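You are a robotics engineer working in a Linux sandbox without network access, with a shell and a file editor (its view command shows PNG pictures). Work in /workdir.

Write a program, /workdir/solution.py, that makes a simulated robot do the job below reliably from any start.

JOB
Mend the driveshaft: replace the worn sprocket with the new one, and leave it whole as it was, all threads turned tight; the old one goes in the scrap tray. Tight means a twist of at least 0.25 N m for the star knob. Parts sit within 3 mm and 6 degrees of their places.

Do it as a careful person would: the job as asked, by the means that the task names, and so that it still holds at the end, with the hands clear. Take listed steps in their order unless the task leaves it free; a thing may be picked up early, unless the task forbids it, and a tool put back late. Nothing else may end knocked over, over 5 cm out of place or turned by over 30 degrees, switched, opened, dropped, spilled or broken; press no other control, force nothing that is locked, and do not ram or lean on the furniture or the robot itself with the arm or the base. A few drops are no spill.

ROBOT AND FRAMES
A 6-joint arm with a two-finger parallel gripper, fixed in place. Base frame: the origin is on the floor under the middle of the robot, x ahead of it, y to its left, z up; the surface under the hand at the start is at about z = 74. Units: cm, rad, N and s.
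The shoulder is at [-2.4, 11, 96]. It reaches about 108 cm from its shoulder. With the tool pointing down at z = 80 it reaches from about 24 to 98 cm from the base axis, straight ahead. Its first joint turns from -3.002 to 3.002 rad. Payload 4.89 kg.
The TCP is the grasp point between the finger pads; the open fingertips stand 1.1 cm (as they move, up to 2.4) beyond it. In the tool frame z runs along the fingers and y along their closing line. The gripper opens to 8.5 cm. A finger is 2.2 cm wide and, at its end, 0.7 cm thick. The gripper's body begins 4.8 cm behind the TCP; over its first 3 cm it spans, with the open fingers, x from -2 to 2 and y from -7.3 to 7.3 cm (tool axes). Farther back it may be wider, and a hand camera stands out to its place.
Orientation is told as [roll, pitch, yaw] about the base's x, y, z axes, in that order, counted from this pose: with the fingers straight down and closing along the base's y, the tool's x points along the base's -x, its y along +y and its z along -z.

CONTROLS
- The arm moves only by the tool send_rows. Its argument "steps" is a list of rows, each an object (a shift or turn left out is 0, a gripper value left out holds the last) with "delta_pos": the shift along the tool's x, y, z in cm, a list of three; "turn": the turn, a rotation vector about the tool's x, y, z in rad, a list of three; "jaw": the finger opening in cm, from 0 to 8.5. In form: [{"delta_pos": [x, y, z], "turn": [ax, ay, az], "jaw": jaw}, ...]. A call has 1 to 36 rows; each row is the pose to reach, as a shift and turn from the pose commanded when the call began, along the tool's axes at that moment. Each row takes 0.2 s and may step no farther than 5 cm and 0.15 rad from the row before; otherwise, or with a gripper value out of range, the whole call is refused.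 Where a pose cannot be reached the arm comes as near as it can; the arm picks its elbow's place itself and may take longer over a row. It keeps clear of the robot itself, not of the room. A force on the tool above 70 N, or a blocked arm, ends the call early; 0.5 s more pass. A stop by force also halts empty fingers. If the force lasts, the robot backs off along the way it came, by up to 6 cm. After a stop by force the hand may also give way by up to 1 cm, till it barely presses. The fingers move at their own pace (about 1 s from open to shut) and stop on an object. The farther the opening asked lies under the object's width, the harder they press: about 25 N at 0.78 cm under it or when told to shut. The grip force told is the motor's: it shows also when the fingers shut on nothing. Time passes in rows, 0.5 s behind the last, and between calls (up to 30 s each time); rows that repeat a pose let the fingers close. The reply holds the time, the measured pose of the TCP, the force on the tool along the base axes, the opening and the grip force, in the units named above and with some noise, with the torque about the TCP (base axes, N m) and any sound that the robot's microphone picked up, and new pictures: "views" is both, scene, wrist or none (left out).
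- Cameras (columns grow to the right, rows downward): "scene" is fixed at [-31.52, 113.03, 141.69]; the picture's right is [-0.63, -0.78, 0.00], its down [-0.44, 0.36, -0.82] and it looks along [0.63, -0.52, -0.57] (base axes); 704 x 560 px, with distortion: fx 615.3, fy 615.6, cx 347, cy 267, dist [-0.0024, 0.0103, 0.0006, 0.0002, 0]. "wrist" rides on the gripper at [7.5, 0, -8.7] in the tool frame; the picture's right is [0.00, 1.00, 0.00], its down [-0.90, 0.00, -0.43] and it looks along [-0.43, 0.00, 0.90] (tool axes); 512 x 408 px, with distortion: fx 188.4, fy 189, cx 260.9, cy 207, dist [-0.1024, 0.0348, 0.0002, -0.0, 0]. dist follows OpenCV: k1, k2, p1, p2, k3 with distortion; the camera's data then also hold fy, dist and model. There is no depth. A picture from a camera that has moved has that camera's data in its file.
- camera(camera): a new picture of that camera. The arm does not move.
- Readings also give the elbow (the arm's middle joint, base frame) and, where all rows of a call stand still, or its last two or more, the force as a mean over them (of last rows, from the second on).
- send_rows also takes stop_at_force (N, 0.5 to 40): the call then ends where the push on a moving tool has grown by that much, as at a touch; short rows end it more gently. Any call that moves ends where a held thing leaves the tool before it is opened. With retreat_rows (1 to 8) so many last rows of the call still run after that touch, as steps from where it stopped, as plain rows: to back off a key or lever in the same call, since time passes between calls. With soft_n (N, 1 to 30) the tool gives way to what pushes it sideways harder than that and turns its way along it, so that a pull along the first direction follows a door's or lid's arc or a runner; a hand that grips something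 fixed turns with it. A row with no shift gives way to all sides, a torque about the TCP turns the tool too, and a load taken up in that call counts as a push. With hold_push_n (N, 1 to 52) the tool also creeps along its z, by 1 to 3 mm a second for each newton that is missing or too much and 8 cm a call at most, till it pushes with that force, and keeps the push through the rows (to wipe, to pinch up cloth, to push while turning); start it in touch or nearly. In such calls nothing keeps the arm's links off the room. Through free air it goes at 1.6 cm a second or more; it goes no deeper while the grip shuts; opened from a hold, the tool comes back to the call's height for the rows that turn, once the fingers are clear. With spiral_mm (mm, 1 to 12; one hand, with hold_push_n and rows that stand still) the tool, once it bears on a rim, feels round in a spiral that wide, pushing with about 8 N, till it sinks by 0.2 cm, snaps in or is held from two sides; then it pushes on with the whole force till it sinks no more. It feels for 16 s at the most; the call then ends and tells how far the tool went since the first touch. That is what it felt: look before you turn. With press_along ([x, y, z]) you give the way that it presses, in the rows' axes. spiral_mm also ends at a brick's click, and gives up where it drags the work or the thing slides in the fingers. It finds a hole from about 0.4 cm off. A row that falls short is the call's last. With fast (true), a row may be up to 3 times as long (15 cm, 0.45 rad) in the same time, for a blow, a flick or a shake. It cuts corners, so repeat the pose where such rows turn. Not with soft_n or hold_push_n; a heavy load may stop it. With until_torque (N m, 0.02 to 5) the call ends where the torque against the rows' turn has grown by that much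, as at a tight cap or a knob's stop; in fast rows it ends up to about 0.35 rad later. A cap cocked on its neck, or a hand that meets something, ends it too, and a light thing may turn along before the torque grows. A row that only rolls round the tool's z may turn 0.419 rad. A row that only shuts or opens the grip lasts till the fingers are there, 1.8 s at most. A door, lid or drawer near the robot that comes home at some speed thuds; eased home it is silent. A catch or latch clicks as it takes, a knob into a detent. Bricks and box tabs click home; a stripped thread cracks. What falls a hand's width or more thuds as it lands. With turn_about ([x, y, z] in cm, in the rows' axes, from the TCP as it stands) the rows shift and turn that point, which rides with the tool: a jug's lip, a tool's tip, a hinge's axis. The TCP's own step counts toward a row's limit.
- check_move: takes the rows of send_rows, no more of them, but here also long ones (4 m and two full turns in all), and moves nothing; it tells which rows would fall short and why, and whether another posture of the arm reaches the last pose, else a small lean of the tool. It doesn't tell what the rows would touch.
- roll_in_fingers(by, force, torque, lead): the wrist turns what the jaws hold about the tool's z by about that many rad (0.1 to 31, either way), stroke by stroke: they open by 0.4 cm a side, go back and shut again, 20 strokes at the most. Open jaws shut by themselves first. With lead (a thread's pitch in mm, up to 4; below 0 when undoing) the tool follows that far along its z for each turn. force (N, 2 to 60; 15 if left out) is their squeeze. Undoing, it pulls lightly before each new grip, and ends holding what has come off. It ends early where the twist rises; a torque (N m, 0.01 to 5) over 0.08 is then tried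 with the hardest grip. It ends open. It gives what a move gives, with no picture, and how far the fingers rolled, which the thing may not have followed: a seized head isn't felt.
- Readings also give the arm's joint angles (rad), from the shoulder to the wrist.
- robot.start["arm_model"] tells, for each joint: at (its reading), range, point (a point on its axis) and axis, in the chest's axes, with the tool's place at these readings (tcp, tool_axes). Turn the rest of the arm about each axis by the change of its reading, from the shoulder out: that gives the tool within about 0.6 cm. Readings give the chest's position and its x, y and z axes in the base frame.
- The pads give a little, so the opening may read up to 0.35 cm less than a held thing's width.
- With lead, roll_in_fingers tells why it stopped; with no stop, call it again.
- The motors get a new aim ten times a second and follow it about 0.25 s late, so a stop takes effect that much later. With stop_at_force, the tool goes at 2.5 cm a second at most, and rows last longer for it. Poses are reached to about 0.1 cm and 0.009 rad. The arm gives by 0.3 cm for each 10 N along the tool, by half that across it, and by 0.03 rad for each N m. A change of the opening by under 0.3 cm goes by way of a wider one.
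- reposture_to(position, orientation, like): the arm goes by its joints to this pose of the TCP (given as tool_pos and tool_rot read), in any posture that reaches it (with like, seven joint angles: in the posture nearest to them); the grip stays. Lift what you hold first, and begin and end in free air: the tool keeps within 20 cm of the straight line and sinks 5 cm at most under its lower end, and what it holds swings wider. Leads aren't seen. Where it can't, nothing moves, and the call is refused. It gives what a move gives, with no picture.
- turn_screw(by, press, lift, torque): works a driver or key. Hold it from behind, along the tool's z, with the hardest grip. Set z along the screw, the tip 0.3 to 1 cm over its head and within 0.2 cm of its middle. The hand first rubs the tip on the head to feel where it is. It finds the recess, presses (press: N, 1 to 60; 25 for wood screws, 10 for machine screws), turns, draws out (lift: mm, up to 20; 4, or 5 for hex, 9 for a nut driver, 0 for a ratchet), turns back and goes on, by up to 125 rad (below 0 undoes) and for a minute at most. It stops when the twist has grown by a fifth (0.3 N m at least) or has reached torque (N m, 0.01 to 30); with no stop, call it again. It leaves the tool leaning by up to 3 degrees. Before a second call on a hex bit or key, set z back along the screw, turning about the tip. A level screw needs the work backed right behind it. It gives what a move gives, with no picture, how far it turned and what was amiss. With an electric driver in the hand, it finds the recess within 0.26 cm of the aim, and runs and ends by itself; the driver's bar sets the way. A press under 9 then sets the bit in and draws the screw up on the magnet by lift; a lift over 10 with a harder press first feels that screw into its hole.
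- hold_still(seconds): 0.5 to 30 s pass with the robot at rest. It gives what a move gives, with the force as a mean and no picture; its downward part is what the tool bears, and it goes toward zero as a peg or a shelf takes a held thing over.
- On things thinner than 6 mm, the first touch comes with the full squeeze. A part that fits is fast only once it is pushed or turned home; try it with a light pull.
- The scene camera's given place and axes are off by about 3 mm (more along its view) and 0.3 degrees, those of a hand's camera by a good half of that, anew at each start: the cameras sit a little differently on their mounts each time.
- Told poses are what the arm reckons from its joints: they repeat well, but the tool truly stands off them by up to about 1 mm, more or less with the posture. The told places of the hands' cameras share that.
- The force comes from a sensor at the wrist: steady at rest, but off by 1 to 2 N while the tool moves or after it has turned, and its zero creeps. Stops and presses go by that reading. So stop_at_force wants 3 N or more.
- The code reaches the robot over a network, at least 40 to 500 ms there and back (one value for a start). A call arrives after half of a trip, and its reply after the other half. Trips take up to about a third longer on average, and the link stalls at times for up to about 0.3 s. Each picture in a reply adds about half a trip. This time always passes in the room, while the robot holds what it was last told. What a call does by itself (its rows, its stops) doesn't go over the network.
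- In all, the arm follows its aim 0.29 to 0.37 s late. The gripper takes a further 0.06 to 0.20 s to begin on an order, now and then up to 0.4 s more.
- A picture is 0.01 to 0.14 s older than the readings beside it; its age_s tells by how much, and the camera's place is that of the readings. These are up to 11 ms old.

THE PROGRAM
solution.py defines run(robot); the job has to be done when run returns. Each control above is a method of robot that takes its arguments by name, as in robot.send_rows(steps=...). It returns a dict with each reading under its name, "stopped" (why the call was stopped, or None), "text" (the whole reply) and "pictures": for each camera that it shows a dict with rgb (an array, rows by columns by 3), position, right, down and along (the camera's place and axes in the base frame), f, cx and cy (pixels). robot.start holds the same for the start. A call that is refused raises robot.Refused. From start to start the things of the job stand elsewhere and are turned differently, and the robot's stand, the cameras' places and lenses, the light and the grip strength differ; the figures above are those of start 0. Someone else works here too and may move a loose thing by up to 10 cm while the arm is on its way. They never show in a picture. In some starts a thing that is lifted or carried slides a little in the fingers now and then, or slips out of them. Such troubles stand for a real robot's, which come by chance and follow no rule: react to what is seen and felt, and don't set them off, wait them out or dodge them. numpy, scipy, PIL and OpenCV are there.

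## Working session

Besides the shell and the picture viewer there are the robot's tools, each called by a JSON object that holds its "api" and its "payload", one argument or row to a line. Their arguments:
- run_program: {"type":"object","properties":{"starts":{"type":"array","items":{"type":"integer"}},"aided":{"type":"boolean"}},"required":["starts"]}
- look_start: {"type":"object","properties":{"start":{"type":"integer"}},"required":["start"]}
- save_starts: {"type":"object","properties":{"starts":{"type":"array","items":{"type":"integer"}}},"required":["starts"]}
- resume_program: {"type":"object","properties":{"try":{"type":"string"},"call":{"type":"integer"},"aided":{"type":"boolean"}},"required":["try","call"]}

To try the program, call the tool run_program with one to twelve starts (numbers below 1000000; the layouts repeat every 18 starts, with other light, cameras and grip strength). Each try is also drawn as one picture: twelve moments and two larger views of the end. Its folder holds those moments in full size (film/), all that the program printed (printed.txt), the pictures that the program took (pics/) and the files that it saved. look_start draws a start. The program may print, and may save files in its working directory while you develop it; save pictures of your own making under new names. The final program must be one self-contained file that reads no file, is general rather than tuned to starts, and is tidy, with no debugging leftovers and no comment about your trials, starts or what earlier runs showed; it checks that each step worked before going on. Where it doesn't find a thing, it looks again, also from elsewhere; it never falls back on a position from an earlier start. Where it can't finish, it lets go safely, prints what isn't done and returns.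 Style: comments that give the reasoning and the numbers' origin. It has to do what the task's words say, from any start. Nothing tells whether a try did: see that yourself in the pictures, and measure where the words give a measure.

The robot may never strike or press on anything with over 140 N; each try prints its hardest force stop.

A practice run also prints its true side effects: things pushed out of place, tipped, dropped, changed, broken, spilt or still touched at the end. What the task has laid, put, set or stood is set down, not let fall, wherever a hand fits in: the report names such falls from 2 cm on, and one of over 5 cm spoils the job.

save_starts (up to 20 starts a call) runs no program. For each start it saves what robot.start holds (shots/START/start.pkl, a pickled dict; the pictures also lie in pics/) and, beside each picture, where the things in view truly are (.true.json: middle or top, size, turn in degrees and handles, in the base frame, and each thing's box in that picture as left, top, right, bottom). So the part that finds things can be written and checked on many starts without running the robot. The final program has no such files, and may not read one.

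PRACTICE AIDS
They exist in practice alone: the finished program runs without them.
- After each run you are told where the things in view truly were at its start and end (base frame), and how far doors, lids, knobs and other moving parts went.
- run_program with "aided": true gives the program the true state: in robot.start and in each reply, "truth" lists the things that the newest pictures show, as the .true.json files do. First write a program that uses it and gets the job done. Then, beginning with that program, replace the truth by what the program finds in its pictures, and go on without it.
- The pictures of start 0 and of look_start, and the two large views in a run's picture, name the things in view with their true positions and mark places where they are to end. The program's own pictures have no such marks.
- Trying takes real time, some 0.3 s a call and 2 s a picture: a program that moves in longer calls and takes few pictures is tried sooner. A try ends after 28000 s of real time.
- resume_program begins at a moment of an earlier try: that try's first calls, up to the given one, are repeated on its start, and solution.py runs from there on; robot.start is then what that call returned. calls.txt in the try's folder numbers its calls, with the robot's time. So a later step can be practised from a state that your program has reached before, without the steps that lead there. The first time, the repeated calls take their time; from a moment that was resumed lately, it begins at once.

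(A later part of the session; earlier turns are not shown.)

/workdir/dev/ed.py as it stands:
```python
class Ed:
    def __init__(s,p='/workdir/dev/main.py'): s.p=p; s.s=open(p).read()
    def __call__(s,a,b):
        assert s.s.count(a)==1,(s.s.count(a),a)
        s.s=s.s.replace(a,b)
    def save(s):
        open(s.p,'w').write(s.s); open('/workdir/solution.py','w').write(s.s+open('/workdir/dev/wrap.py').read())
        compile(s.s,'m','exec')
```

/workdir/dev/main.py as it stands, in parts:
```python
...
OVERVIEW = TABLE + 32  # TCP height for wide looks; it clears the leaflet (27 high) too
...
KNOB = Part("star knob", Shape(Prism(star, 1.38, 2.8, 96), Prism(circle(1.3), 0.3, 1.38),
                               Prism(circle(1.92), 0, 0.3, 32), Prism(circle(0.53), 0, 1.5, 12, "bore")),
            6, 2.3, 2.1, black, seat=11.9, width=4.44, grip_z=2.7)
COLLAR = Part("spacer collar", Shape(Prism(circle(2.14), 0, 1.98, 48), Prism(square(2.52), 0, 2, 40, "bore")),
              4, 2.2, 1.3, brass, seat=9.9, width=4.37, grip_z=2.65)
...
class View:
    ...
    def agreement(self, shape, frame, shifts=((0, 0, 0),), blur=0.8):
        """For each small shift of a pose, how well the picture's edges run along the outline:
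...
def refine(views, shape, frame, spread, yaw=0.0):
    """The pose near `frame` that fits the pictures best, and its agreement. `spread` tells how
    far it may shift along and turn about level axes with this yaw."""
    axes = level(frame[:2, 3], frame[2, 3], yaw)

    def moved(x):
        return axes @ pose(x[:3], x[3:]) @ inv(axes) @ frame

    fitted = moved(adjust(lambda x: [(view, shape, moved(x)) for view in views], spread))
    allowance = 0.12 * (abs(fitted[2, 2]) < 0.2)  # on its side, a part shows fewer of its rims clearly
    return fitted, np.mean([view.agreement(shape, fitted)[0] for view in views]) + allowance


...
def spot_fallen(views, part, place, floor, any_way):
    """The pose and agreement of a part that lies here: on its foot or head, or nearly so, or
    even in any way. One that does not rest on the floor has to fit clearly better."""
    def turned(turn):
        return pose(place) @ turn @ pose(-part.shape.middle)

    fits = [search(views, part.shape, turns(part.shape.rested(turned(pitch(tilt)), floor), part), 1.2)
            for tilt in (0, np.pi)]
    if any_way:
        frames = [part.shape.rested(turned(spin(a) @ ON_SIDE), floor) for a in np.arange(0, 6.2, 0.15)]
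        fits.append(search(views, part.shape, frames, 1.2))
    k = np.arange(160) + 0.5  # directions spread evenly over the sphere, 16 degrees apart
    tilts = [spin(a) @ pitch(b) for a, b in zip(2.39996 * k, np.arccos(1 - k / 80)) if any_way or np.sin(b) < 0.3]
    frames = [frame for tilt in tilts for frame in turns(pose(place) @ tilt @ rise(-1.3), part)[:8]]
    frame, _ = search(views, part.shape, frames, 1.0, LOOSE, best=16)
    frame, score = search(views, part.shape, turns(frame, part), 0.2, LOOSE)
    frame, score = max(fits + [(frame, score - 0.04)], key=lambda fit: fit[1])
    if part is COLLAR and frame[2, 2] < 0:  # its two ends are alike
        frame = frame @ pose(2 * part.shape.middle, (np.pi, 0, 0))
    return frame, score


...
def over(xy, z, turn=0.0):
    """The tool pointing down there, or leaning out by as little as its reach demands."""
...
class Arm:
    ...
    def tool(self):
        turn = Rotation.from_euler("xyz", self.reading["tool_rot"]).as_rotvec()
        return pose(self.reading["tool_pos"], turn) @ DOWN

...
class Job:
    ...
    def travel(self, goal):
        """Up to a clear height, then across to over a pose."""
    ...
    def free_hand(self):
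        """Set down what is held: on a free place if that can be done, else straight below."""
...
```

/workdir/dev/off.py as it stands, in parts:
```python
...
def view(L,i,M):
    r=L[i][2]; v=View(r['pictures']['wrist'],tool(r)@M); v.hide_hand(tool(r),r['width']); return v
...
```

```bash
cd /workdir && sed -n 860,1320p dev/main.py; cat dev/wrap.py; cat dev/msg.sh
```

```text
            self.where[part] = frame
        return frame is not None

    def wide_views(self, part):
        """From over the part's last place, from the room, and from round the shaft."""
        last = [self.where[part][:2, 3]] if part in self.where else []
        ring = [self.axis + 24 * heading(bearing(self.axis) + a) for a in (np.pi, 1.7, -1.7, 0)]
        for xy in last + [None] + ring:
            if xy is None:
                yield self.arm.look_from_room()
            else:
                self.travel(over(xy, OVERVIEW))
                view = self.look()
                self.ground.note(view)
                yield view

    def candidates(self, views, part, heights, centre, half):
        """Patches of the part's size, with whether they have its colour; glare or an underside
        may lack it. Patches within other things do not count, for the leaflet shows parts too."""
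        return [(place, colour is part.colour) for colour in (part.colour, not_green)
                for place in patches(views, colour, part.radius, heights, centre, half, most=4)
                if place[2] > self.floor(part, place) + 0.5]

    def examine(self, part, xy):
        """Tell whether the part lies about here, in whatever way, and note its pose."""
        self.travel(over(xy, TRAVEL + 3))
        if self.recognise(self.look(), part):
            return True
        if part is TRAY:
            return False
        views = self.look_round(xy, TRAVEL + 3)
        for place, coloured in self.candidates(views, part, TABLE + np.arange(1.0, 16), xy, 12):
            frame, score = spot_fallen(views, part, place, self.floor(part, place), any_way=coloured)
            middle = apply(frame, part.shape.middle)
            # Among so many poses some fit by chance, so ask for more than usual.
            if middle[2] > self.floor(part, middle) + 0.5 and score > part.good + (0.05 if coloured else 0.1):
                self.where[part] = frame
                self.fallen.discard(part)
                return True
        return False

    def find(self, part):
        if part in self.fallen:
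            if self.examine(part, self.where[part][:2, 3]):
                return
        elif part in self.where:
            self.travel(over(self.where[part][:2, 3], TRAVEL))
            if self.recognise(self.look(), part):
                return
        tried = []
        for view in self.wide_views(part):
            for place, _ in self.candidates([view], part, [TABLE + part.patch_z], self.axis, 55):
                if all(norm(place - other) > 4 for other in tried):
                    tried.append(place)
                    if self.examine(part, place[:2]):
                        return
        raise Unfinished(f"the {part.name} was not found")

    # ------------------------------------------------------------------ taking

    def strain(self, tool, part, heights):
        """How awkward a pose is for the hand round a part; infinite if it cannot be taken."""
        lean = np.arccos(np.clip(-tool[2, 2], -1, 1))
        if lean > 1.0 or not reachable(tool) or not reachable(rise(max(TRAVEL + 1 - tool[2, 3], 0)) @ tool):
            return np.inf
        points = apply(tool, hand_points(part.width + PLAY)) - np.linspace(0, APPROACH * tool[:3, 2], 4)[:, None]
        if (points[..., 2] < self.ground.at(heights, points)).any():
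            return np.inf
        return lean + lean ** 2 + abs(tool[2, 1]) + 0.1 * abs(posture(tool)[1])

    def costs(self, goals, grip, part, heights):
        """The nearer to upright a goal is, the better; among like ones the strain decides."""
        return [5 * tilt_of(goal) + self.strain(goal @ grip, part, heights) for goal in goals]

    def easiest(self, goals):
        """Of poses for the held part that would serve, the best one."""
        costs = self.costs(goals, inv(self.in_hand), self.held, self.heights(but=self.held))
        if min(costs) == np.inf:
            raise Mishap(f"with this grip the {self.held.name} cannot be brought to its place")
        return goals[np.argmin(costs)]

    def grips(self, part):
        tilt = tilt_of(self.where[part])
        if part is WORN and tilt > 2:  # on its hub, it is held between the bore and the teeth
            return [frame @ pose((0, 3.7, -0.5)) for frame in part.alike(np.eye(4))]
        ways, leans = np.arange(0, 360, 15), np.arange(-55, 60, 5)
        if part is KNOB:  # upright, it is held over two pairs of lobes, else from tip to tip
            ways, leans = np.arange(0, 360, 60) + 30 * (tilt > 1), np.arange(-180, 180, 5)
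        return [part.grip(turn, lean) for turn in np.radians(ways) for lean in np.radians(leans)]

    def plan_grip(self, part, goals):
        """The grip that suits both the part's present pose and one of its next."""
        heights, best, least = self.heights(but=part), None, np.inf
        starts = [(self.strain(self.where[part] @ grip, part, heights), grip) for grip in self.grips(part)]
        for strain, grip in sorted(starts, key=lambda start: start[0]):
            total = strain + min(self.costs(goals, grip, part, heights)) if strain < least else np.inf
            if total < least:
                best, least = grip, total
        if best is None:
            raise Unfinished(f"the {part.name} lies so that it cannot be gripped")
        return best

    def close_on(self, part):
        """1.6 under the width is the full squeeze, with travel left to show a loss."""
        self.arm.jaw(part.width - 1.6)
        if abs(self.arm.opening - part.width) > 0.7:
            self.arm.jaw(part.width + PLAY)
            self.fallen.add(part)
            raise Mishap(f"the fingers did not close on the {part.name}")
        self.held, self.in_hand = part, inv(self.arm.tool) @ self.where[part]

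    def release(self):
        part, self.held = self.held, None
        self.where[part] = self.arm.tool @ self.in_hand
        self.arm.jaw(part.width + PLAY)

    def still_there(self, part):
        before = self.where[part]
        return self.recognise(self.look(), part) and norm((self.where[part] - before)[:3]) < 0.7

    def take(self, part, goals):
        """Someone may move the part while the hand is on its way, so look again at each stage."""
        grip = self.plan_grip(part, goals)
        self.travel(self.where[part] @ grip @ rise(-APPROACH))
        self.arm.jaw(part.width + PLAY)
        for back, pace, touch in ((APPROACH, 3.0, None), (0, 0.5, 8)):
            arrived = self.move(self.where[part] @ grip @ rise(-back), pace, touch)
            if not arrived or not self.still_there(part):
                self.move(self.arm.tool @ rise(back - APPROACH))
                if not arrived:
                    self.fallen.add(part)
                raise Mishap(f"the {part.name} is not where it was seen")
        self.arm.settle(self.where[part] @ grip)
        self.close_on(part)
        # While it still stands on its support, one picture tells just how it sits in the fingers.
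        # Only from this near does a sprocket's bore tell one tooth from the next.
        frame, score = search([self.look()], part.shape, turns(self.where[part], part), 0, best=10)
        if score > part.good:
            self.in_hand = inv(self.arm.tool) @ frame
        self.lift()

    # ------------------------------------------------------------------ putting

    def measure_held(self):
        """See how far the part has slid in the fingers; tell whether it shows there as it should."""
        view, part, tool = self.look(), self.held, self.arm.tool
        # Only its bore shows the collar's turn, and in the air the bore's rims are too faint.
        spread = np.multiply(IN_FINGERS, (1, 1, 1, 1, 1, part is not COLLAR))
        slid = [rise(-down) @ tool @ self.in_hand @ spin(turn)
                for down in np.arange(-1.2, 2, 0.1) for turn in {-spread[5] / 5, 0, spread[5] / 5}]
        start = max(slid, key=lambda frame: view.agreement(part.shape, frame, blur=1.2)[0])
        frame, score = refine([view], part.shape, start, spread, yaw_of(tool))
        if score > part.good - 0.08:  # the fingers hide its sides
            self.in_hand = inv(tool) @ frame
        return score > part.good - 0.08

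    def held_pose(self):
        if not self.measure_held():
            raise Mishap(f"the {self.held.name} has shifted in the fingers")
        return self.arm.tool @ self.in_hand

    def set_down(self, goal):
        """Lower the held part till its support is felt, and let go if that is where it should be."""
        part = self.held
        self.measure_held()
        self.move(rise(6) @ goal @ inv(self.in_hand), 3.0)  # over anything that may lie there
        if self.move(rise(1.0) @ goal @ inv(self.in_hand), 0.5, touch=6):
            self.move(rise(-0.8) @ goal @ inv(self.in_hand), 0.15, touch=4)
        self.measure_held()
        if (self.arm.tool @ self.in_hand)[2, 3] > goal[2, 3] + 1.5:  # the flattest part is 1.8 high
            raise Mishap(f"something is in the way of the {part.name}")
        self.release()
        self.where[part] = goal
        self.move(self.arm.tool @ rise(-APPROACH), 2.0)

    def parking(self, part):
        """Poses on bare table in front of the shaft, with room for the hand. The hand turns a
        toppled part by a quarter at most, so that may have to lie on its side or head once more;
        on its side it points past the shaft, which leaves room at both its ends."""
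        toppled = tilt_of(self.where[part]) > 1
        wish = self.axis - 12 * heading(bearing(self.axis))
        place = self.ground.free_place(self.heights(but=part), wish, 12 if toppled else 8.5)
        goals = part.alike(level(place, TABLE), 12)
        if toppled:
            goals += [goal @ pitch(np.pi) for goal in goals]
        if toppled and part in (KNOB, COLLAR):
            for end in part.alike(level(place, TABLE, bearing(place - self.axis) + np.pi / 2), 2):
                goals += part.alike(end @ ON_SIDE, 6 if part is KNOB else 24)
        return [part.shape.rested(goal, TABLE) for goal in goals]

    def park(self, part):
        self.travel(self.easiest(self.parking(part)) @ inv(self.in_hand))
        self.ground.note(self.look_past())
        goal = self.easiest(self.parking(part))
        self.travel(goal @ inv(self.in_hand))
        self.set_down(goal)
        if tilt_of(goal) > 1:
            self.fallen.add(part)
        elif not self.still_there(part):
            raise Mishap(f"the {part.name} does not stand where it was set")

    def free_hand(self):
        """Set down what is held: on a free place if that can be done, else straight below."""
        for _ in range(3):
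            with suppress(Mishap, Unfinished):
                if self.held:
                    self.park(self.held)
        if self.held:
            self.fallen.add(self.held)
            self.arm.move(rise(TABLE - self.arm.tool[2, 3]) @ self.arm.tool, 0.4, touch=5)
            self.release()

    def tray_middle(self, part):
        either_way_up = self.where[TRAY] @ pitch(np.pi * (tilt_of(self.where[part]) > 2))
        return part.alike(part.shape.rested(either_way_up, TABLE + TRAY_FLOOR), 24)

    def scrap(self, part):
        for _ in range(4):
            goal = self.easiest(self.tray_middle(part))
            self.travel(goal @ inv(self.in_hand))
            if not self.recognise(self.look_past(), TRAY):
                break
            if norm(self.where[TRAY][:2, 3] - goal[:2, 3]) < 1:
                self.set_down(self.easiest(self.tray_middle(part)))
                return self.check_scrap()
        self.park(part)
        self.find(TRAY)
        raise Mishap("the scrap tray is not where it was seen")

    def check_scrap(self):
        self.find(TRAY)
        self.find(WORN)
        if not self.in_tray(self.where[WORN][:3, 3], 5.5):
            raise Mishap("the worn sprocket is not in the tray")

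    def line_up(self, goal):
        """Bring the held part to 0.6 over the stud, and see that it is there."""
        target = rise(TABLE + STUD_TOP + 0.6 - goal[2, 3]) @ goal
        self.held_pose()
        self.travel(target @ inv(self.in_hand))
        for _ in range(3):
            self.held_pose()
            self.move(target @ inv(self.in_hand), 0.3, touch=8)
            self.arm.settle(target @ inv(self.in_hand))
            off = inv(target) @ self.held_pose()
            if norm(off[:2, 3]) < 0.1 and abs(yaw_of(off)) < 0.025:
                return
        raise Mishap(f"the {self.held.name} does not line up with the shaft")

    def seats(self, part):
        return part.alike(self.seat(part))

    def slide_on(self, part):
        """Put a square bore over the shaft, whose 0.25 chamfer takes up what error is left."""
        seat = self.easiest(self.seats(part))
        for _ in range(2):
            self.line_up(seat)
            self.along_shaft((seat @ inv(self.in_hand))[2, 3] - 0.6)
            self.measure_held()
            if (self.arm.tool @ self.in_hand)[2, 3] < seat[2, 3] + 0.3:
                break
        else:
            raise Mishap(f"the {part.name} does not go down the shaft")
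        self.release()
        self.check_seated(part, [self.look()])

    def check_seated(self, part, views):
        """The shaft centres and squares the part, so only its height is in doubt."""
        start = level(self.axis, TABLE + part.seat, yaw_of(self.where[part]))
        frame, score = refine(views, part.shape, start, ON_AXIS)
        if score < part.good - 0.08 or abs(frame[2, 3] - start[2, 3]) > 0.25:
            self.fallen.add(part)
            raise Mishap(f"the {part.name} is not on its seat")
        self.where[part] = start

    def deliver(self, part, places, put):
        """Bring a part from wherever it is to one of places(part), starting over after a mishap."""
        for _ in range(12):
            try:
                self.free_hand()
                self.find(part)
                frame = self.where[part]
                # Only from a level stand is the grip known well enough for the shaft.
                askew = part is not WORN and tilt_of(frame) > (0.001 if places == self.seats else 1)
                if part is KNOB and self.on_shaft(frame):
                    self.unscrew()
                elif askew:
                    self.take(part, self.parking(part))
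                    continue
                else:
                    self.take(part, places(part))
                return put(part)
            except Mishap as mishap:
                print(f"Trying again: {mishap}.")
        raise Unfinished(f"the {part.name} could not be brought to its place")

    # ------------------------------------------------------------------ the thread

    def grip_knob(self, wound):
        """Grip the knob on the stud over two pairs of lobes, with the last joint near this angle."""
        height = self.where[KNOB][2, 3]
        frames = [frame for z in (-0.25, 0, 0.25) for frame in turns(level(self.axis, height + z), KNOB)]
        frame, score = search([self.look()], KNOB.shape, frames, 0, ON_AXIS)
        if score < KNOB.good:
            raise Mishap("the star knob does not show on the stud")
        self.where[KNOB] = level(self.axis, frame[2, 3], yaw_of(frame))
        grips = filter(reachable, [frame @ KNOB.grip() for frame in KNOB.alike(self.where[KNOB])])
        grip = min(grips, key=lambda tool: abs(posture(tool)[1] - wound))
        self.move(grip)
        self.arm.settle(grip)
        zero = self.arm.reading["ft_torque"][2]
        self.close_on(KNOB)
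        return zero

    def stroke(self, side):
        """The turn from here to one end of the wrist's swing."""
        return np.clip(side * STROKE / 2 - self.arm.wound, -STROKE, STROKE)

    def knob_is_fast(self):
        """Pull by 0.45 cm, about 12 N on the arm's spring: a threaded knob does not come along."""
        before = self.arm.tool[2, 3]
        up = self.arm.tool[2, :3] * 0.45
        self.arm.send([{"delta_pos": up.tolist()}] * 3)
        fast = self.arm.tool[2, 3] - before < 0.15
        if fast:
            self.arm.send([{"delta_pos": (-up).tolist()}])
        self.check_grip()
        return fast

    def unscrew(self):
        self.arm.jaw(KNOB.width + PLAY)
        around = level(self.axis, self.where[KNOB][2, 3], bearing(self.axis)) @ KNOB.grip()
        self.travel(around)
        if not self.move(around, 0.5, touch=8):
            raise Mishap("the fingers do not get round the star knob")
        for _ in range(14):  # twice what the thread's five and a half turns take
            self.grip_knob(-STROKE / 2)
            self.arm.screw(self.axis, self.stroke(1))
            if not self.knob_is_fast():
                return self.lift()
            self.release()
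        raise Unfinished("the star knob does not come off")

    def screw_on(self, part):
        """Start the thread under a light push, and run the knob down in strokes."""
        self.line_up(min(part.alike(self.seat(part), 72),
                         key=lambda goal: abs(posture(goal @ inv(self.in_hand))[1] - STROKE / 2)))
        self.move(rise(-1.3) @ self.arm.tool, 0.08, touch=5)
        self.arm.screw(self.axis, self.stroke(-1), lead=0, hold_push_n=6, until_torque=0.45)
        if not self.knob_is_fast():
            raise Mishap("the star knob has not taken the thread")
        self.release()
        for _ in range(10):
            self.grip_knob(STROKE / 2)
            # The sensor's zero shifts by up to 0.05 N m a radian, so a stroke goes in thirds.
            third = self.stroke(-1) / 3
            free = all(self.arm.screw(self.axis, third, until_torque=TIGHT) for _ in range(3))
            self.check_grip()
            self.release()
            if not free and self.where[part][2, 3] < TABLE + part.seat + 0.25 and self.tighten():
                return self.check_seated(part, [self.look()])
        raise Mishap("the star knob does not come tight on the collar")

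    def tighten(self):
        """Go on in steps of 3 degrees till the twist, measured at rest, is well over the mark."""
        zero, twist = self.grip_knob(0.5), 0.0
        for _ in range(12):
            self.arm.screw(self.axis, -0.05)
            if self.arm.twist(4) - zero > TIGHT:  # worth a longer measurement
                twist = max(twist, self.arm.twist(16) - zero)
            if twist > TWIST_AIM or self.arm.opening > KNOB.width + 0.2:  # the lobes prise the pads apart
                break
        self.release()
        if twist > TIGHT:
            print(f"The star knob is tight with {twist:.2f} N m.")
        return twist > TIGHT

    # ------------------------------------------------------------------ the whole

    def inspect(self):
        """The worn sprocket lies loose, so see that it is still in the tray at the end."""
        try:
            self.check_scrap()
        except Mishap:
            self.deliver(WORN, self.tray_middle, self.scrap)

    def steps(self):
        def bring(part, places, put):
            return lambda: self.deliver(part, places, put)

        return [("find the shaft, the tray and the new sprocket", self.survey),
                ("take the star knob off", bring(KNOB, self.parking, self.park)),
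                ("take the spacer collar off", bring(COLLAR, self.parking, self.park)),
                ("put the worn sprocket in the scrap tray", bring(WORN, self.tray_middle, self.scrap)),
                ("fit the new sprocket", bring(NEW, self.seats, self.slide_on)),
                ("fit the spacer collar", bring(COLLAR, self.seats, self.slide_on)),
                ("screw the star knob on tight", bring(KNOB, self.seats, self.screw_on)),
                ("check the scrap tray", self.inspect)]

    def withdraw(self):
        """Leave nothing in the fingers, and take the hand clear."""
        self.free_hand()
        with suppress(Mishap):
            self.travel(over(self.arm.tool[:2, 3], OVERVIEW))


def run(robot):
    job = Job(robot)
    steps = job.steps()
    try:
        while steps:
            steps[0][1]()
            steps.pop(0)
        print("The drive shaft is mended.")
    except (Unfinished, Mishap, robot.Refused) as trouble:
        print(f"Stopped: {trouble}. Not done: {'; '.join(name for name, _ in steps)}.")
    job.withdraw()


# ---- development only: logs calls, fits and truth
import pickle as _pk, time as _time, traceback as _tb, sys as _sys
np.set_printoptions(precision=2, suppress=True, linewidth=200)
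def _fmt(T): return '%s y%.1f t%.1f' % (T[:3,3], np.degrees(yaw_of(T)), np.degrees(tilt_of(T)))
def _who():
    n=[f.name for f in _tb.extract_stack() if not f.name.startswith(('_','<')) and f.name not in ('run','send','call','deliver','move')]
    return '>'.join(n[-4:])
class _Log:
    def __init__(s, robot):
        s.r=robot; s.start=robot.start; s.Refused=robot.Refused; s.L=[]; s.truth={}; s.keep('start',{},robot.start)
    def keep(s,name,kw,r):
        d=dict(r); d['pictures']={k:dict(p,rgb=cv2.imencode('.png',p['rgb'])[1]) for k,p in r.get('pictures',{}).items()}
        s.L.append((name,kw,d))
        if d['pictures']:
            for t in r.get('truth') or []:
                if 'centre' in t: s.truth[t['name']]=t
    def __getattr__(s,name):
        def call(**kw):
            r=getattr(s.r,name)(**kw); s.keep(name,kw,r)
            if 'tool_pos' in r:
                ex=[l for l in r['text'].split('\n') if not l.startswith(('chest','elbow','joint','t:','tool_','contact','mean f','ft_','width','grasp','stopped','stops so','taken'))]
                print('#%d'%(len(s.L)-1),_who(),'t%.0f'%r['t'],r['tool_pos'],r['tool_rot'],'F',r['contact_force'],'Tz',r['ft_torque'][2],'w',r['width'],r['grasp_force'],('STOP '+r['stopped'][:110]) if r['stopped'] else '',('EXTRA %s'%ex) if ex else '')
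            else: print('#%d'%(len(s.L)-1),_who(),name)
            return r
        return call
_refine=refine; _run=run; _search=search; _adjust=adjust; _deep=[0]
def _tell(kind,shape,f,sc):
    part=[p for p in (KNOB,COLLAR,NEW,WORN,TRAY) if p.shape is shape]; t=_log.truth.get(part[0].name) if part else None
    print('   ',kind,part[0].name if part else 'plate',_who(),'score %.2f'%sc,_fmt(f),('| true %s foot %s y%s t%s'%(t['centre'],t['foot_top_z'][0],t['yaw'],t['tilt'])) if t else '')
def refine(views,shape,*a,**k):
    f,sc=_refine(views,shape,*a,**k)
    if not _deep[0]: _tell('fit',shape,f,sc)
    return f,sc
def search(view,shape,*a,**k):
    _deep[0]+=1; f,sc=_search(view,shape,*a,**k); _deep[0]-=1
    if not _deep[0]: _tell('search',shape,f,sc)
    return f,sc
def adjust(layout,spread,*a,**k):
    x=_adjust(layout,spread,*a,**k)
    if len(x)>6: print('    calib',np.round(x[:7],3),x[7:]*1000,np.array([v.agreement(s,f)[0] for v,s,f in layout(x)]))
    return x
def run(robot):
    global _log
    _log=_Log(robot); t=_time.process_time()
    try: _run(_log)
    finally:
        if not getattr(robot,'__dict__',{}).get('replay'): _pk.dump(_log.L,open('log.pkl','wb'))
        print('cpu %.0f'%(_time.process_time()-t)); print(' '*2600)
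for d in runs/$1_*; do echo "== $d: $(grep -v '^#\|^   \|^cpu\|is mended' $d/printed.txt | cut -c1-200 | uniq -c | sed 's/^ *1 //' | tr '\n' '|')"; done
```

```bash
cd /workdir && cat > /tmp/e.py <<'EOF'
import sys; sys.path.insert(0,'dev')
from ed import Ed
rep=Ed()
rep('''    allowance = 0.12 * (abs(fitted[2, 2]) < 0.2)  # on its side, a part shows fewer of its rims clearly
    return fitted, np.mean([view.agreement(shape, fitted)[0] for view in views]) + allowance
''','''    # Knob and collar can lie on their sides, and then show fewer of their rims clearly.
    allowance = 0.12 * (shape in (KNOB.shape, COLLAR.shape) and abs(fitted[2, 2]) < 0.2)
    return fitted, np.mean([view.agreement(shape, fitted)[0] for view in views]) + allowance
''')
rep('''    if any_way:
        frames = [part.shape.rested''','''    if any_way and part in (KNOB, COLLAR):
        frames = [part.shape.rested''')
rep('''        self.free_hand()
        with suppress(Mishap):
            self.travel(over(self.arm.tool[:2, 3], OVERVIEW))
''','''        self.free_hand()
        with suppress(Mishap, Unfinished):
            self.travel(over(self.arm.tool[:2, 3], OVERVIEW))
''')
rep.save()
EOF
python /tmp/e.py && python -m pyflakes dev/main.py 2>&1 | head; awk 'length>110' dev/main.py | wc -l; awk '{print length}' dev/main.py | sort -n | tail -3; tail -5 solution.py
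python - <<'EOF'
import ast,re
src=open('/workdir/dev/main.py').read()
t=ast.parse(src)
names=set()
for n in ast.walk(t):
    if isinstance(n,(ast.FunctionDef,ast.ClassDef)): names.add(n.name)
    if isinstance(n,ast.Assign):
        for x in n.targets:
            for y in ast.walk(x):
                if isinstance(y,ast.Name): names.add(y.id)
                if isinstance(y,ast.Attribute): names.add(y.attr)
for n in sorted(names):
    if len(re.findall(r'\b'+re.escape(n)+r'\b',src))<2: print('unused',n)
EOF
```

```text
python3.13: No module named pyflakes
11
115
116
118
    _log=_Log(robot); t=_time.process_time()
    try: _run(_log)
    finally:
        if not getattr(robot,'__dict__',{}).get('replay'): _pk.dump(_log.L,open('log.pkl','wb'))
        print('cpu %.0f'%(_time.process_time()-t)); print(' '*2600)
```

{"api": "run_program", "payload": {
  "starts": [200,201,202,203,204,205,206,207,208,209,210,211]
}}

```text
start 200: the program ran to its end; ended at 782 s after 359 calls; force stops 0; side effects: none; picture: runs/020_start200/film.png
truly, at the start (base frame, cm): new sprocket middle [59.8, 43.9, 76.2], turned -143.0 degrees; spacer collar middle [39.2, 60.5, 84.9], turned -45.0 degrees; star knob middle [39.2, 60.5, 87.3], turned -45.0 degrees; worn sprocket middle [39.2, 60.5, 81.7], turned -45.0 degrees; scrap tray top [18.4, 86.3, 74.4], turned -45.0 degrees
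truly, at the end (base frame, cm): new sprocket middle [39.2, 60.4, 81.7], turned -135.0 degrees; spacer collar middle [39.3, 60.5, 84.9], turned -45.0 degrees; star knob middle [39.2, 60.5, 87.3], turned 100.0 degrees; worn sprocket middle [18.9, 86.2, 76.6], turned -15.0 degrees; scrap tray top [18.4, 86.3, 74.4], turned -45.0 degrees; scrap tray middle [18.4, 86.3, 75.5], turned -45.0 degrees; leaflet middle [52.1, 94.4, 87.3], turned -41.0 degrees

start 201: the program ran to its end; ended at 670 s after 347 calls; force stops 0; side effects: none; picture: runs/020_start201/film.png
truly, at the start (base frame, cm): new sprocket middle [70.8, 37.2, 76.2], turned -14.0 degrees; spacer collar middle [46.3, 53.4, 84.9], turned -45.0 degrees; star knob middle [46.3, 53.4, 87.3], turned -45.0 degrees; worn sprocket middle [46.3, 53.4, 81.7], turned -45.0 degrees; scrap tray top [25.5, 79.2, 74.4], turned -45.0 degrees
truly, at the end (base frame, cm): new sprocket middle [46.3, 53.4, 81.7], turned 45.0 degrees; spacer collar middle [46.3, 53.4, 84.9], turned -45.0 degrees; star knob middle [46.3, 53.4, 87.3], turned 92.0 degrees; worn sprocket middle [26.1, 79.4, 76.6], turned -18.0 degrees; scrap tray top [25.5, 79.2, 74.4], turned -45.0 degrees; scrap tray middle [25.5, 79.2, 75.5], turned -45.0 degrees; leaflet middle [55.3, 89.4, 87.3], turned -36.0 degrees

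start 202: the program ran to its end; ended at 809 s after 393 calls; force stops 0; side effects: none; picture: runs/020_start202/film.png
truly, at the start (base frame, cm): new sprocket middle [70.8, 54.5, 76.2], turned -113.0 degrees; spacer collar middle [53.4, 67.5, 84.9], turned -45.0 degrees; star knob middle [53.4, 67.5, 87.3], turned -45.0 degrees; worn sprocket middle [53.4, 67.5, 81.7], turned -45.0 degrees; scrap tray top [32.5, 93.3, 74.4], turned -45.0 degrees
truly, at the end (base frame, cm): new sprocket middle [53.4, 67.5, 81.7], turned -135.0 degrees; spacer collar middle [53.4, 67.5, 84.9], turned -45.0 degrees; star knob middle [53.4, 67.5, 87.3], turned 96.0 degrees; worn sprocket middle [32.8, 93.1, 76.6], turned -30.0 degrees; scrap tray top [32.5, 93.3, 74.4], turned -45.0 degrees; scrap tray middle [32.5, 93.3, 75.5], turned -45.0 degrees

start 203: the program ran to its end; ended at 747 s after 396 calls; force stops 0; side effects: none; picture: runs/020_start203/film.png
truly, at the start (base frame, cm): new sprocket middle [60.8, 65.2, 76.2], turned 22.0 degrees; spacer collar middle [39.3, 67.5, 84.9], turned -45.0 degrees; star knob middle [39.3, 67.5, 87.3], turned -45.0 degrees; worn sprocket middle [39.3, 67.5, 81.7], turned -45.0 degrees; scrap tray top [18.4, 93.3, 74.4], turned -45.0 degrees
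truly, at the end (base frame, cm): new sprocket middle [39.3, 67.5, 81.7], turned 45.0 degrees; spacer collar middle [39.3, 67.5, 84.9], turned -45.0 degrees; star knob middle [39.3, 67.5, 87.3], turned 106.0 degrees; worn sprocket middle [18.4, 93.9, 76.6], turned -25.0 degrees; scrap tray top [18.4, 93.3, 74.4], turned -45.0 degrees; scrap tray middle [18.4, 93.3, 75.5], turned -45.0 degrees; leaflet middle [44.3, 98.7, 87.3], turned -44.0 degrees

start 204: the program ran to its end; ended at 730 s after 383 calls; force stops 0; side effects: none; picture: runs/020_start204/film.png
truly, at the start (base frame, cm): new sprocket middle [63.0, 42.9, 76.2], turned 126.0 degrees; spacer collar middle [46.3, 53.4, 84.9], turned -45.0 degrees; star knob middle [46.3, 53.4, 87.3], turned -45.0 degrees; worn sprocket middle [46.3, 53.4, 81.7], turned -45.0 degrees; scrap tray top [25.5, 79.2, 74.4], turned -45.0 degrees; leaflet middle [67.8, 70.6, 87.3], turned -53.0 degrees
truly, at the end (base frame, cm): new sprocket middle [46.3, 53.4, 81.7], turned 135.0 degrees; spacer collar middle [46.3, 53.4, 84.9], turned -45.0 degrees; star knob middle [46.3, 53.4, 87.3], turned 92.0 degrees; worn sprocket middle [26.0, 79.2, 76.6], turned -30.0 degrees; scrap tray top [25.5, 79.2, 74.4], turned -45.0 degrees; scrap tray middle [25.5, 79.2, 75.5], turned -45.0 degrees

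start 205: the program ran to its end; ended at 730 s after 372 calls; force stops 0; side effects: none; picture: runs/020_start205/film.png
truly, at the start (base frame, cm): new sprocket middle [49.4, 35.8, 76.2], turned 13.0 degrees; spacer collar middle [49.9, 64.0, 84.9], turned -45.0 degrees; star knob middle [49.9, 64.0, 87.3], turned -45.0 degrees; worn sprocket middle [49.9, 64.0, 81.7], turned -45.0 degrees; scrap tray top [29.0, 89.8, 74.4], turned -45.0 degrees
truly, at the end (base frame, cm): new sprocket middle [49.9, 64.0, 81.7], turned 45.0 degrees; spacer collar middle [49.9, 64.0, 84.9], turned -45.0 degrees; star knob middle [49.9, 64.0, 87.3], turned 96.0 degrees; worn sprocket middle [29.8, 88.9, 76.6], turned 60.0 degrees; scrap tray top [28.6, 90.1, 74.4], turned -45.0 degrees; scrap tray middle [28.6, 90.1, 75.5], turned -45.0 degrees

start 206: the program ran to its end; ended at 652 s after 390 calls; force stops 0; side effects: none; picture: runs/020_start206/film.png
truly, at the start (base frame, cm): new sprocket middle [67.7, 41.4, 76.2], turned -51.0 degrees; spacer collar middle [53.4, 60.4, 84.9], turned -45.0 degrees; star knob middle [53.4, 60.4, 87.3], turned -45.0 degrees; worn sprocket middle [53.4, 60.4, 81.7], turned -45.0 degrees; scrap tray top [32.5, 86.3, 74.4], turned -45.0 degrees
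truly, at the end (base frame, cm): new sprocket middle [53.4, 60.4, 81.7], turned -45.0 degrees; spacer collar middle [53.4, 60.5, 84.9], turned -45.0 degrees; star knob middle [53.4, 60.4, 87.3], turned 89.0 degrees; worn sprocket middle [32.8, 86.1, 76.6], turned -30.0 degrees; scrap tray top [32.5, 86.3, 74.4], turned -45.0 degrees; scrap tray middle [32.5, 86.3, 75.5], turned -45.0 degrees

start 207: the program ran to its end; ended at 638 s after 353 calls; force stops 0; side effects: none; picture: runs/020_start207/film.png
truly, at the start (base frame, cm): new sprocket middle [65.6, 42.6, 76.2], turned 47.0 degrees; spacer collar middle [39.2, 60.5, 84.9], turned -45.0 degrees; star knob middle [39.2, 60.5, 87.3], turned -45.0 degrees; worn sprocket middle [39.2, 60.5, 81.7], turned -45.0 degrees; scrap tray top [18.4, 86.3, 74.4], turned -45.0 degrees
truly, at the end (base frame, cm): new sprocket middle [39.2, 60.5, 81.7], turned 45.0 degrees; spacer collar middle [39.3, 60.5, 84.9], turned -45.0 degrees; star knob middle [39.2, 60.5, 87.3], turned 100.0 degrees; worn sprocket middle [18.4, 86.8, 76.6], turned -15.0 degrees; scrap tray top [18.4, 86.3, 74.4], turned -45.0 degrees; scrap tray middle [18.4, 86.3, 75.5], turned -45.0 degrees

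start 208: the program ran to its end; ended at 586 s after 264 calls; force stops 0; side effects: none; picture: runs/020_start208/film.png
truly, at the start (base frame, cm): new sprocket middle [47.3, 46.3, 76.2], turned -104.0 degrees; spacer collar middle [49.9, 71.1, 84.9], turned -45.0 degrees; star knob middle [49.9, 71.1, 87.3], turned -45.0 degrees; worn sprocket middle [49.9, 71.1, 81.7], turned -45.0 degrees; scrap tray top [29.0, 96.9, 74.4], turned -45.0 degrees
truly, at the end (base frame, cm): new sprocket middle [47.4, 46.2, 76.2], turned -104.0 degrees; spacer collar middle [37.7, 61.1, 75.0], turned 175.0 degrees; star knob middle [43.1, 54.0, 75.4], turned 73.0 degrees; worn sprocket middle [49.9, 71.0, 81.7], turned -45.0 degrees; scrap tray top [29.0, 96.9, 74.4], turned -45.0 degrees; leaflet middle [64.9, 94.9, 87.3], turned -51.0 degrees; scrap tray middle [29.0, 96.9, 75.5], turned -45.0 degrees

start 209: the program ran to its end; ended at 775 s after 392 calls; force stops 0; side effects: none; picture: runs/020_start209/film.png
truly, at the start (base frame, cm): new sprocket middle [66.5, 57.2, 76.2], turned -145.0 degrees; spacer collar middle [46.3, 60.4, 84.9], turned -45.0 degrees; star knob middle [46.3, 60.4, 87.3], turned -45.0 degrees; worn sprocket middle [46.3, 60.4, 81.7], turned -45.0 degrees; scrap tray top [25.5, 86.3, 74.4], turned -45.0 degrees
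truly, at the end (base frame, cm): new sprocket middle [46.3, 60.4, 81.7], turned -135.0 degrees; spacer collar middle [46.4, 60.4, 84.9], turned -45.0 degrees; star knob middle [46.3, 60.4, 87.3], turned 93.0 degrees; worn sprocket middle [26.1, 86.2, 76.6], turned -16.0 degrees; scrap tray top [25.5, 86.3, 74.4], turned -45.0 degrees; scrap tray middle [25.5, 86.3, 75.5], turned -45.0 degrees; leaflet middle [56.0, 93.5, 87.3], turned -57.0 degrees

start 210: the program ran to its end; ended at 681 s after 370 calls; force stops 0; side effects: none; picture: runs/020_start210/film.png
truly, at the start (base frame, cm): new sprocket middle [64.8, 35.7, 76.2], turned 107.0 degrees; spacer collar middle [46.3, 53.4, 84.9], turned -45.0 degrees; star knob middle [46.3, 53.4, 87.3], turned -45.0 degrees; worn sprocket middle [46.3, 53.4, 81.7], turned -45.0 degrees; scrap tray top [25.5, 79.2, 74.4], turned -45.0 degrees
truly, at the end (base frame, cm): new sprocket middle [46.4, 53.4, 81.7], turned 135.0 degrees; spacer collar middle [46.3, 53.4, 84.9], turned -45.0 degrees; star knob middle [46.3, 53.4, 87.3], turned 92.0 degrees; worn sprocket middle [25.9, 79.3, 76.6], turned -30.0 degrees; scrap tray top [25.5, 79.2, 74.4], turned -45.0 degrees; scrap tray middle [25.5, 79.2, 75.5], turned -45.0 degrees; leaflet middle [59.0, 88.8, 87.3], turned -42.0 degrees

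start 211: the program ran to its end; ended at 763 s after 379 calls; force stops 0; side effects: none; picture: runs/020_start211/film.png
truly, at the start (base frame, cm): new sprocket middle [64.4, 40.6, 76.2], turned 99.0 degrees; spacer collar middle [53.4, 60.5, 84.9], turned -45.0 degrees; star knob middle [53.4, 60.5, 87.3], turned -45.0 degrees; worn sprocket middle [53.4, 60.5, 81.7], turned -45.0 degrees; scrap tray top [32.5, 86.3, 74.4], turned -45.0 degrees
truly, at the end (base frame, cm): new sprocket middle [53.4, 60.4, 81.7], turned 135.0 degrees; spacer collar middle [53.4, 60.4, 84.9], turned -46.0 degrees; star knob middle [53.4, 60.5, 87.3], turned 91.0 degrees; worn sprocket middle [33.1, 86.2, 76.6], turned -30.0 degrees; scrap tray top [32.5, 86.3, 74.4], turned -45.0 degrees; scrap tray middle [32.5, 86.3, 75.5], turned -45.0 degrees
```

```bash
cd /workdir && sh dev/msg.sh 020; grep -n "worn" runs/020_start208/printed.txt | cut -c1-200 | head -70
```

```text
== runs/020_start200: The star knob is tight with 0.49 N m.|
== runs/020_start201: The star knob is tight with 0.41 N m.|
== runs/020_start202: Trying again: the spacer collar slipped out of the fingers.|The star knob is tight with 0.48 N m.|
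== runs/020_start203: Trying again: the spacer collar slipped out of the fingers.|Trying again: the worn sprocket slipped out of the fingers.|The star knob is tight with 0.50 N m.|
== runs/020_start204: Trying again: the new sprocket slipped out of the fingers.|Trying again: the spacer collar is not where it was seen.|The star knob is tight with 0.50 N m.|
== runs/020_start205: Trying again: the worn sprocket slipped out of the fingers.|The star knob is tight with 0.48 N m.|
== runs/020_start206: Trying again: the star knob is not where it was seen.|The star knob is tight with 0.42 N m.|
== runs/020_start207: The star knob is tight with 0.46 N m.|
== runs/020_start208: Trying again: the spacer collar slipped out of the fingers.|Stopped: the spacer collar was not found. Not done: take the spacer collar off; put the worn sprocket in the scrap tray; fit the new sprocket; fit the spacer collar; screw the star knob on tight; chec|
== runs/020_start209: The star knob is tight with 0.48 N m.|
== runs/020_start210: The star knob is tight with 0.47 N m.|
== runs/020_start211: The star knob is tight with 0.49 N m.|
441:Stopped: the spacer collar was not found. Not done: take the spacer collar off; put the worn sprocket in the scrap tray; fit the new sprocket; fit the spacer collar; screw the star knob on tight; 
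```

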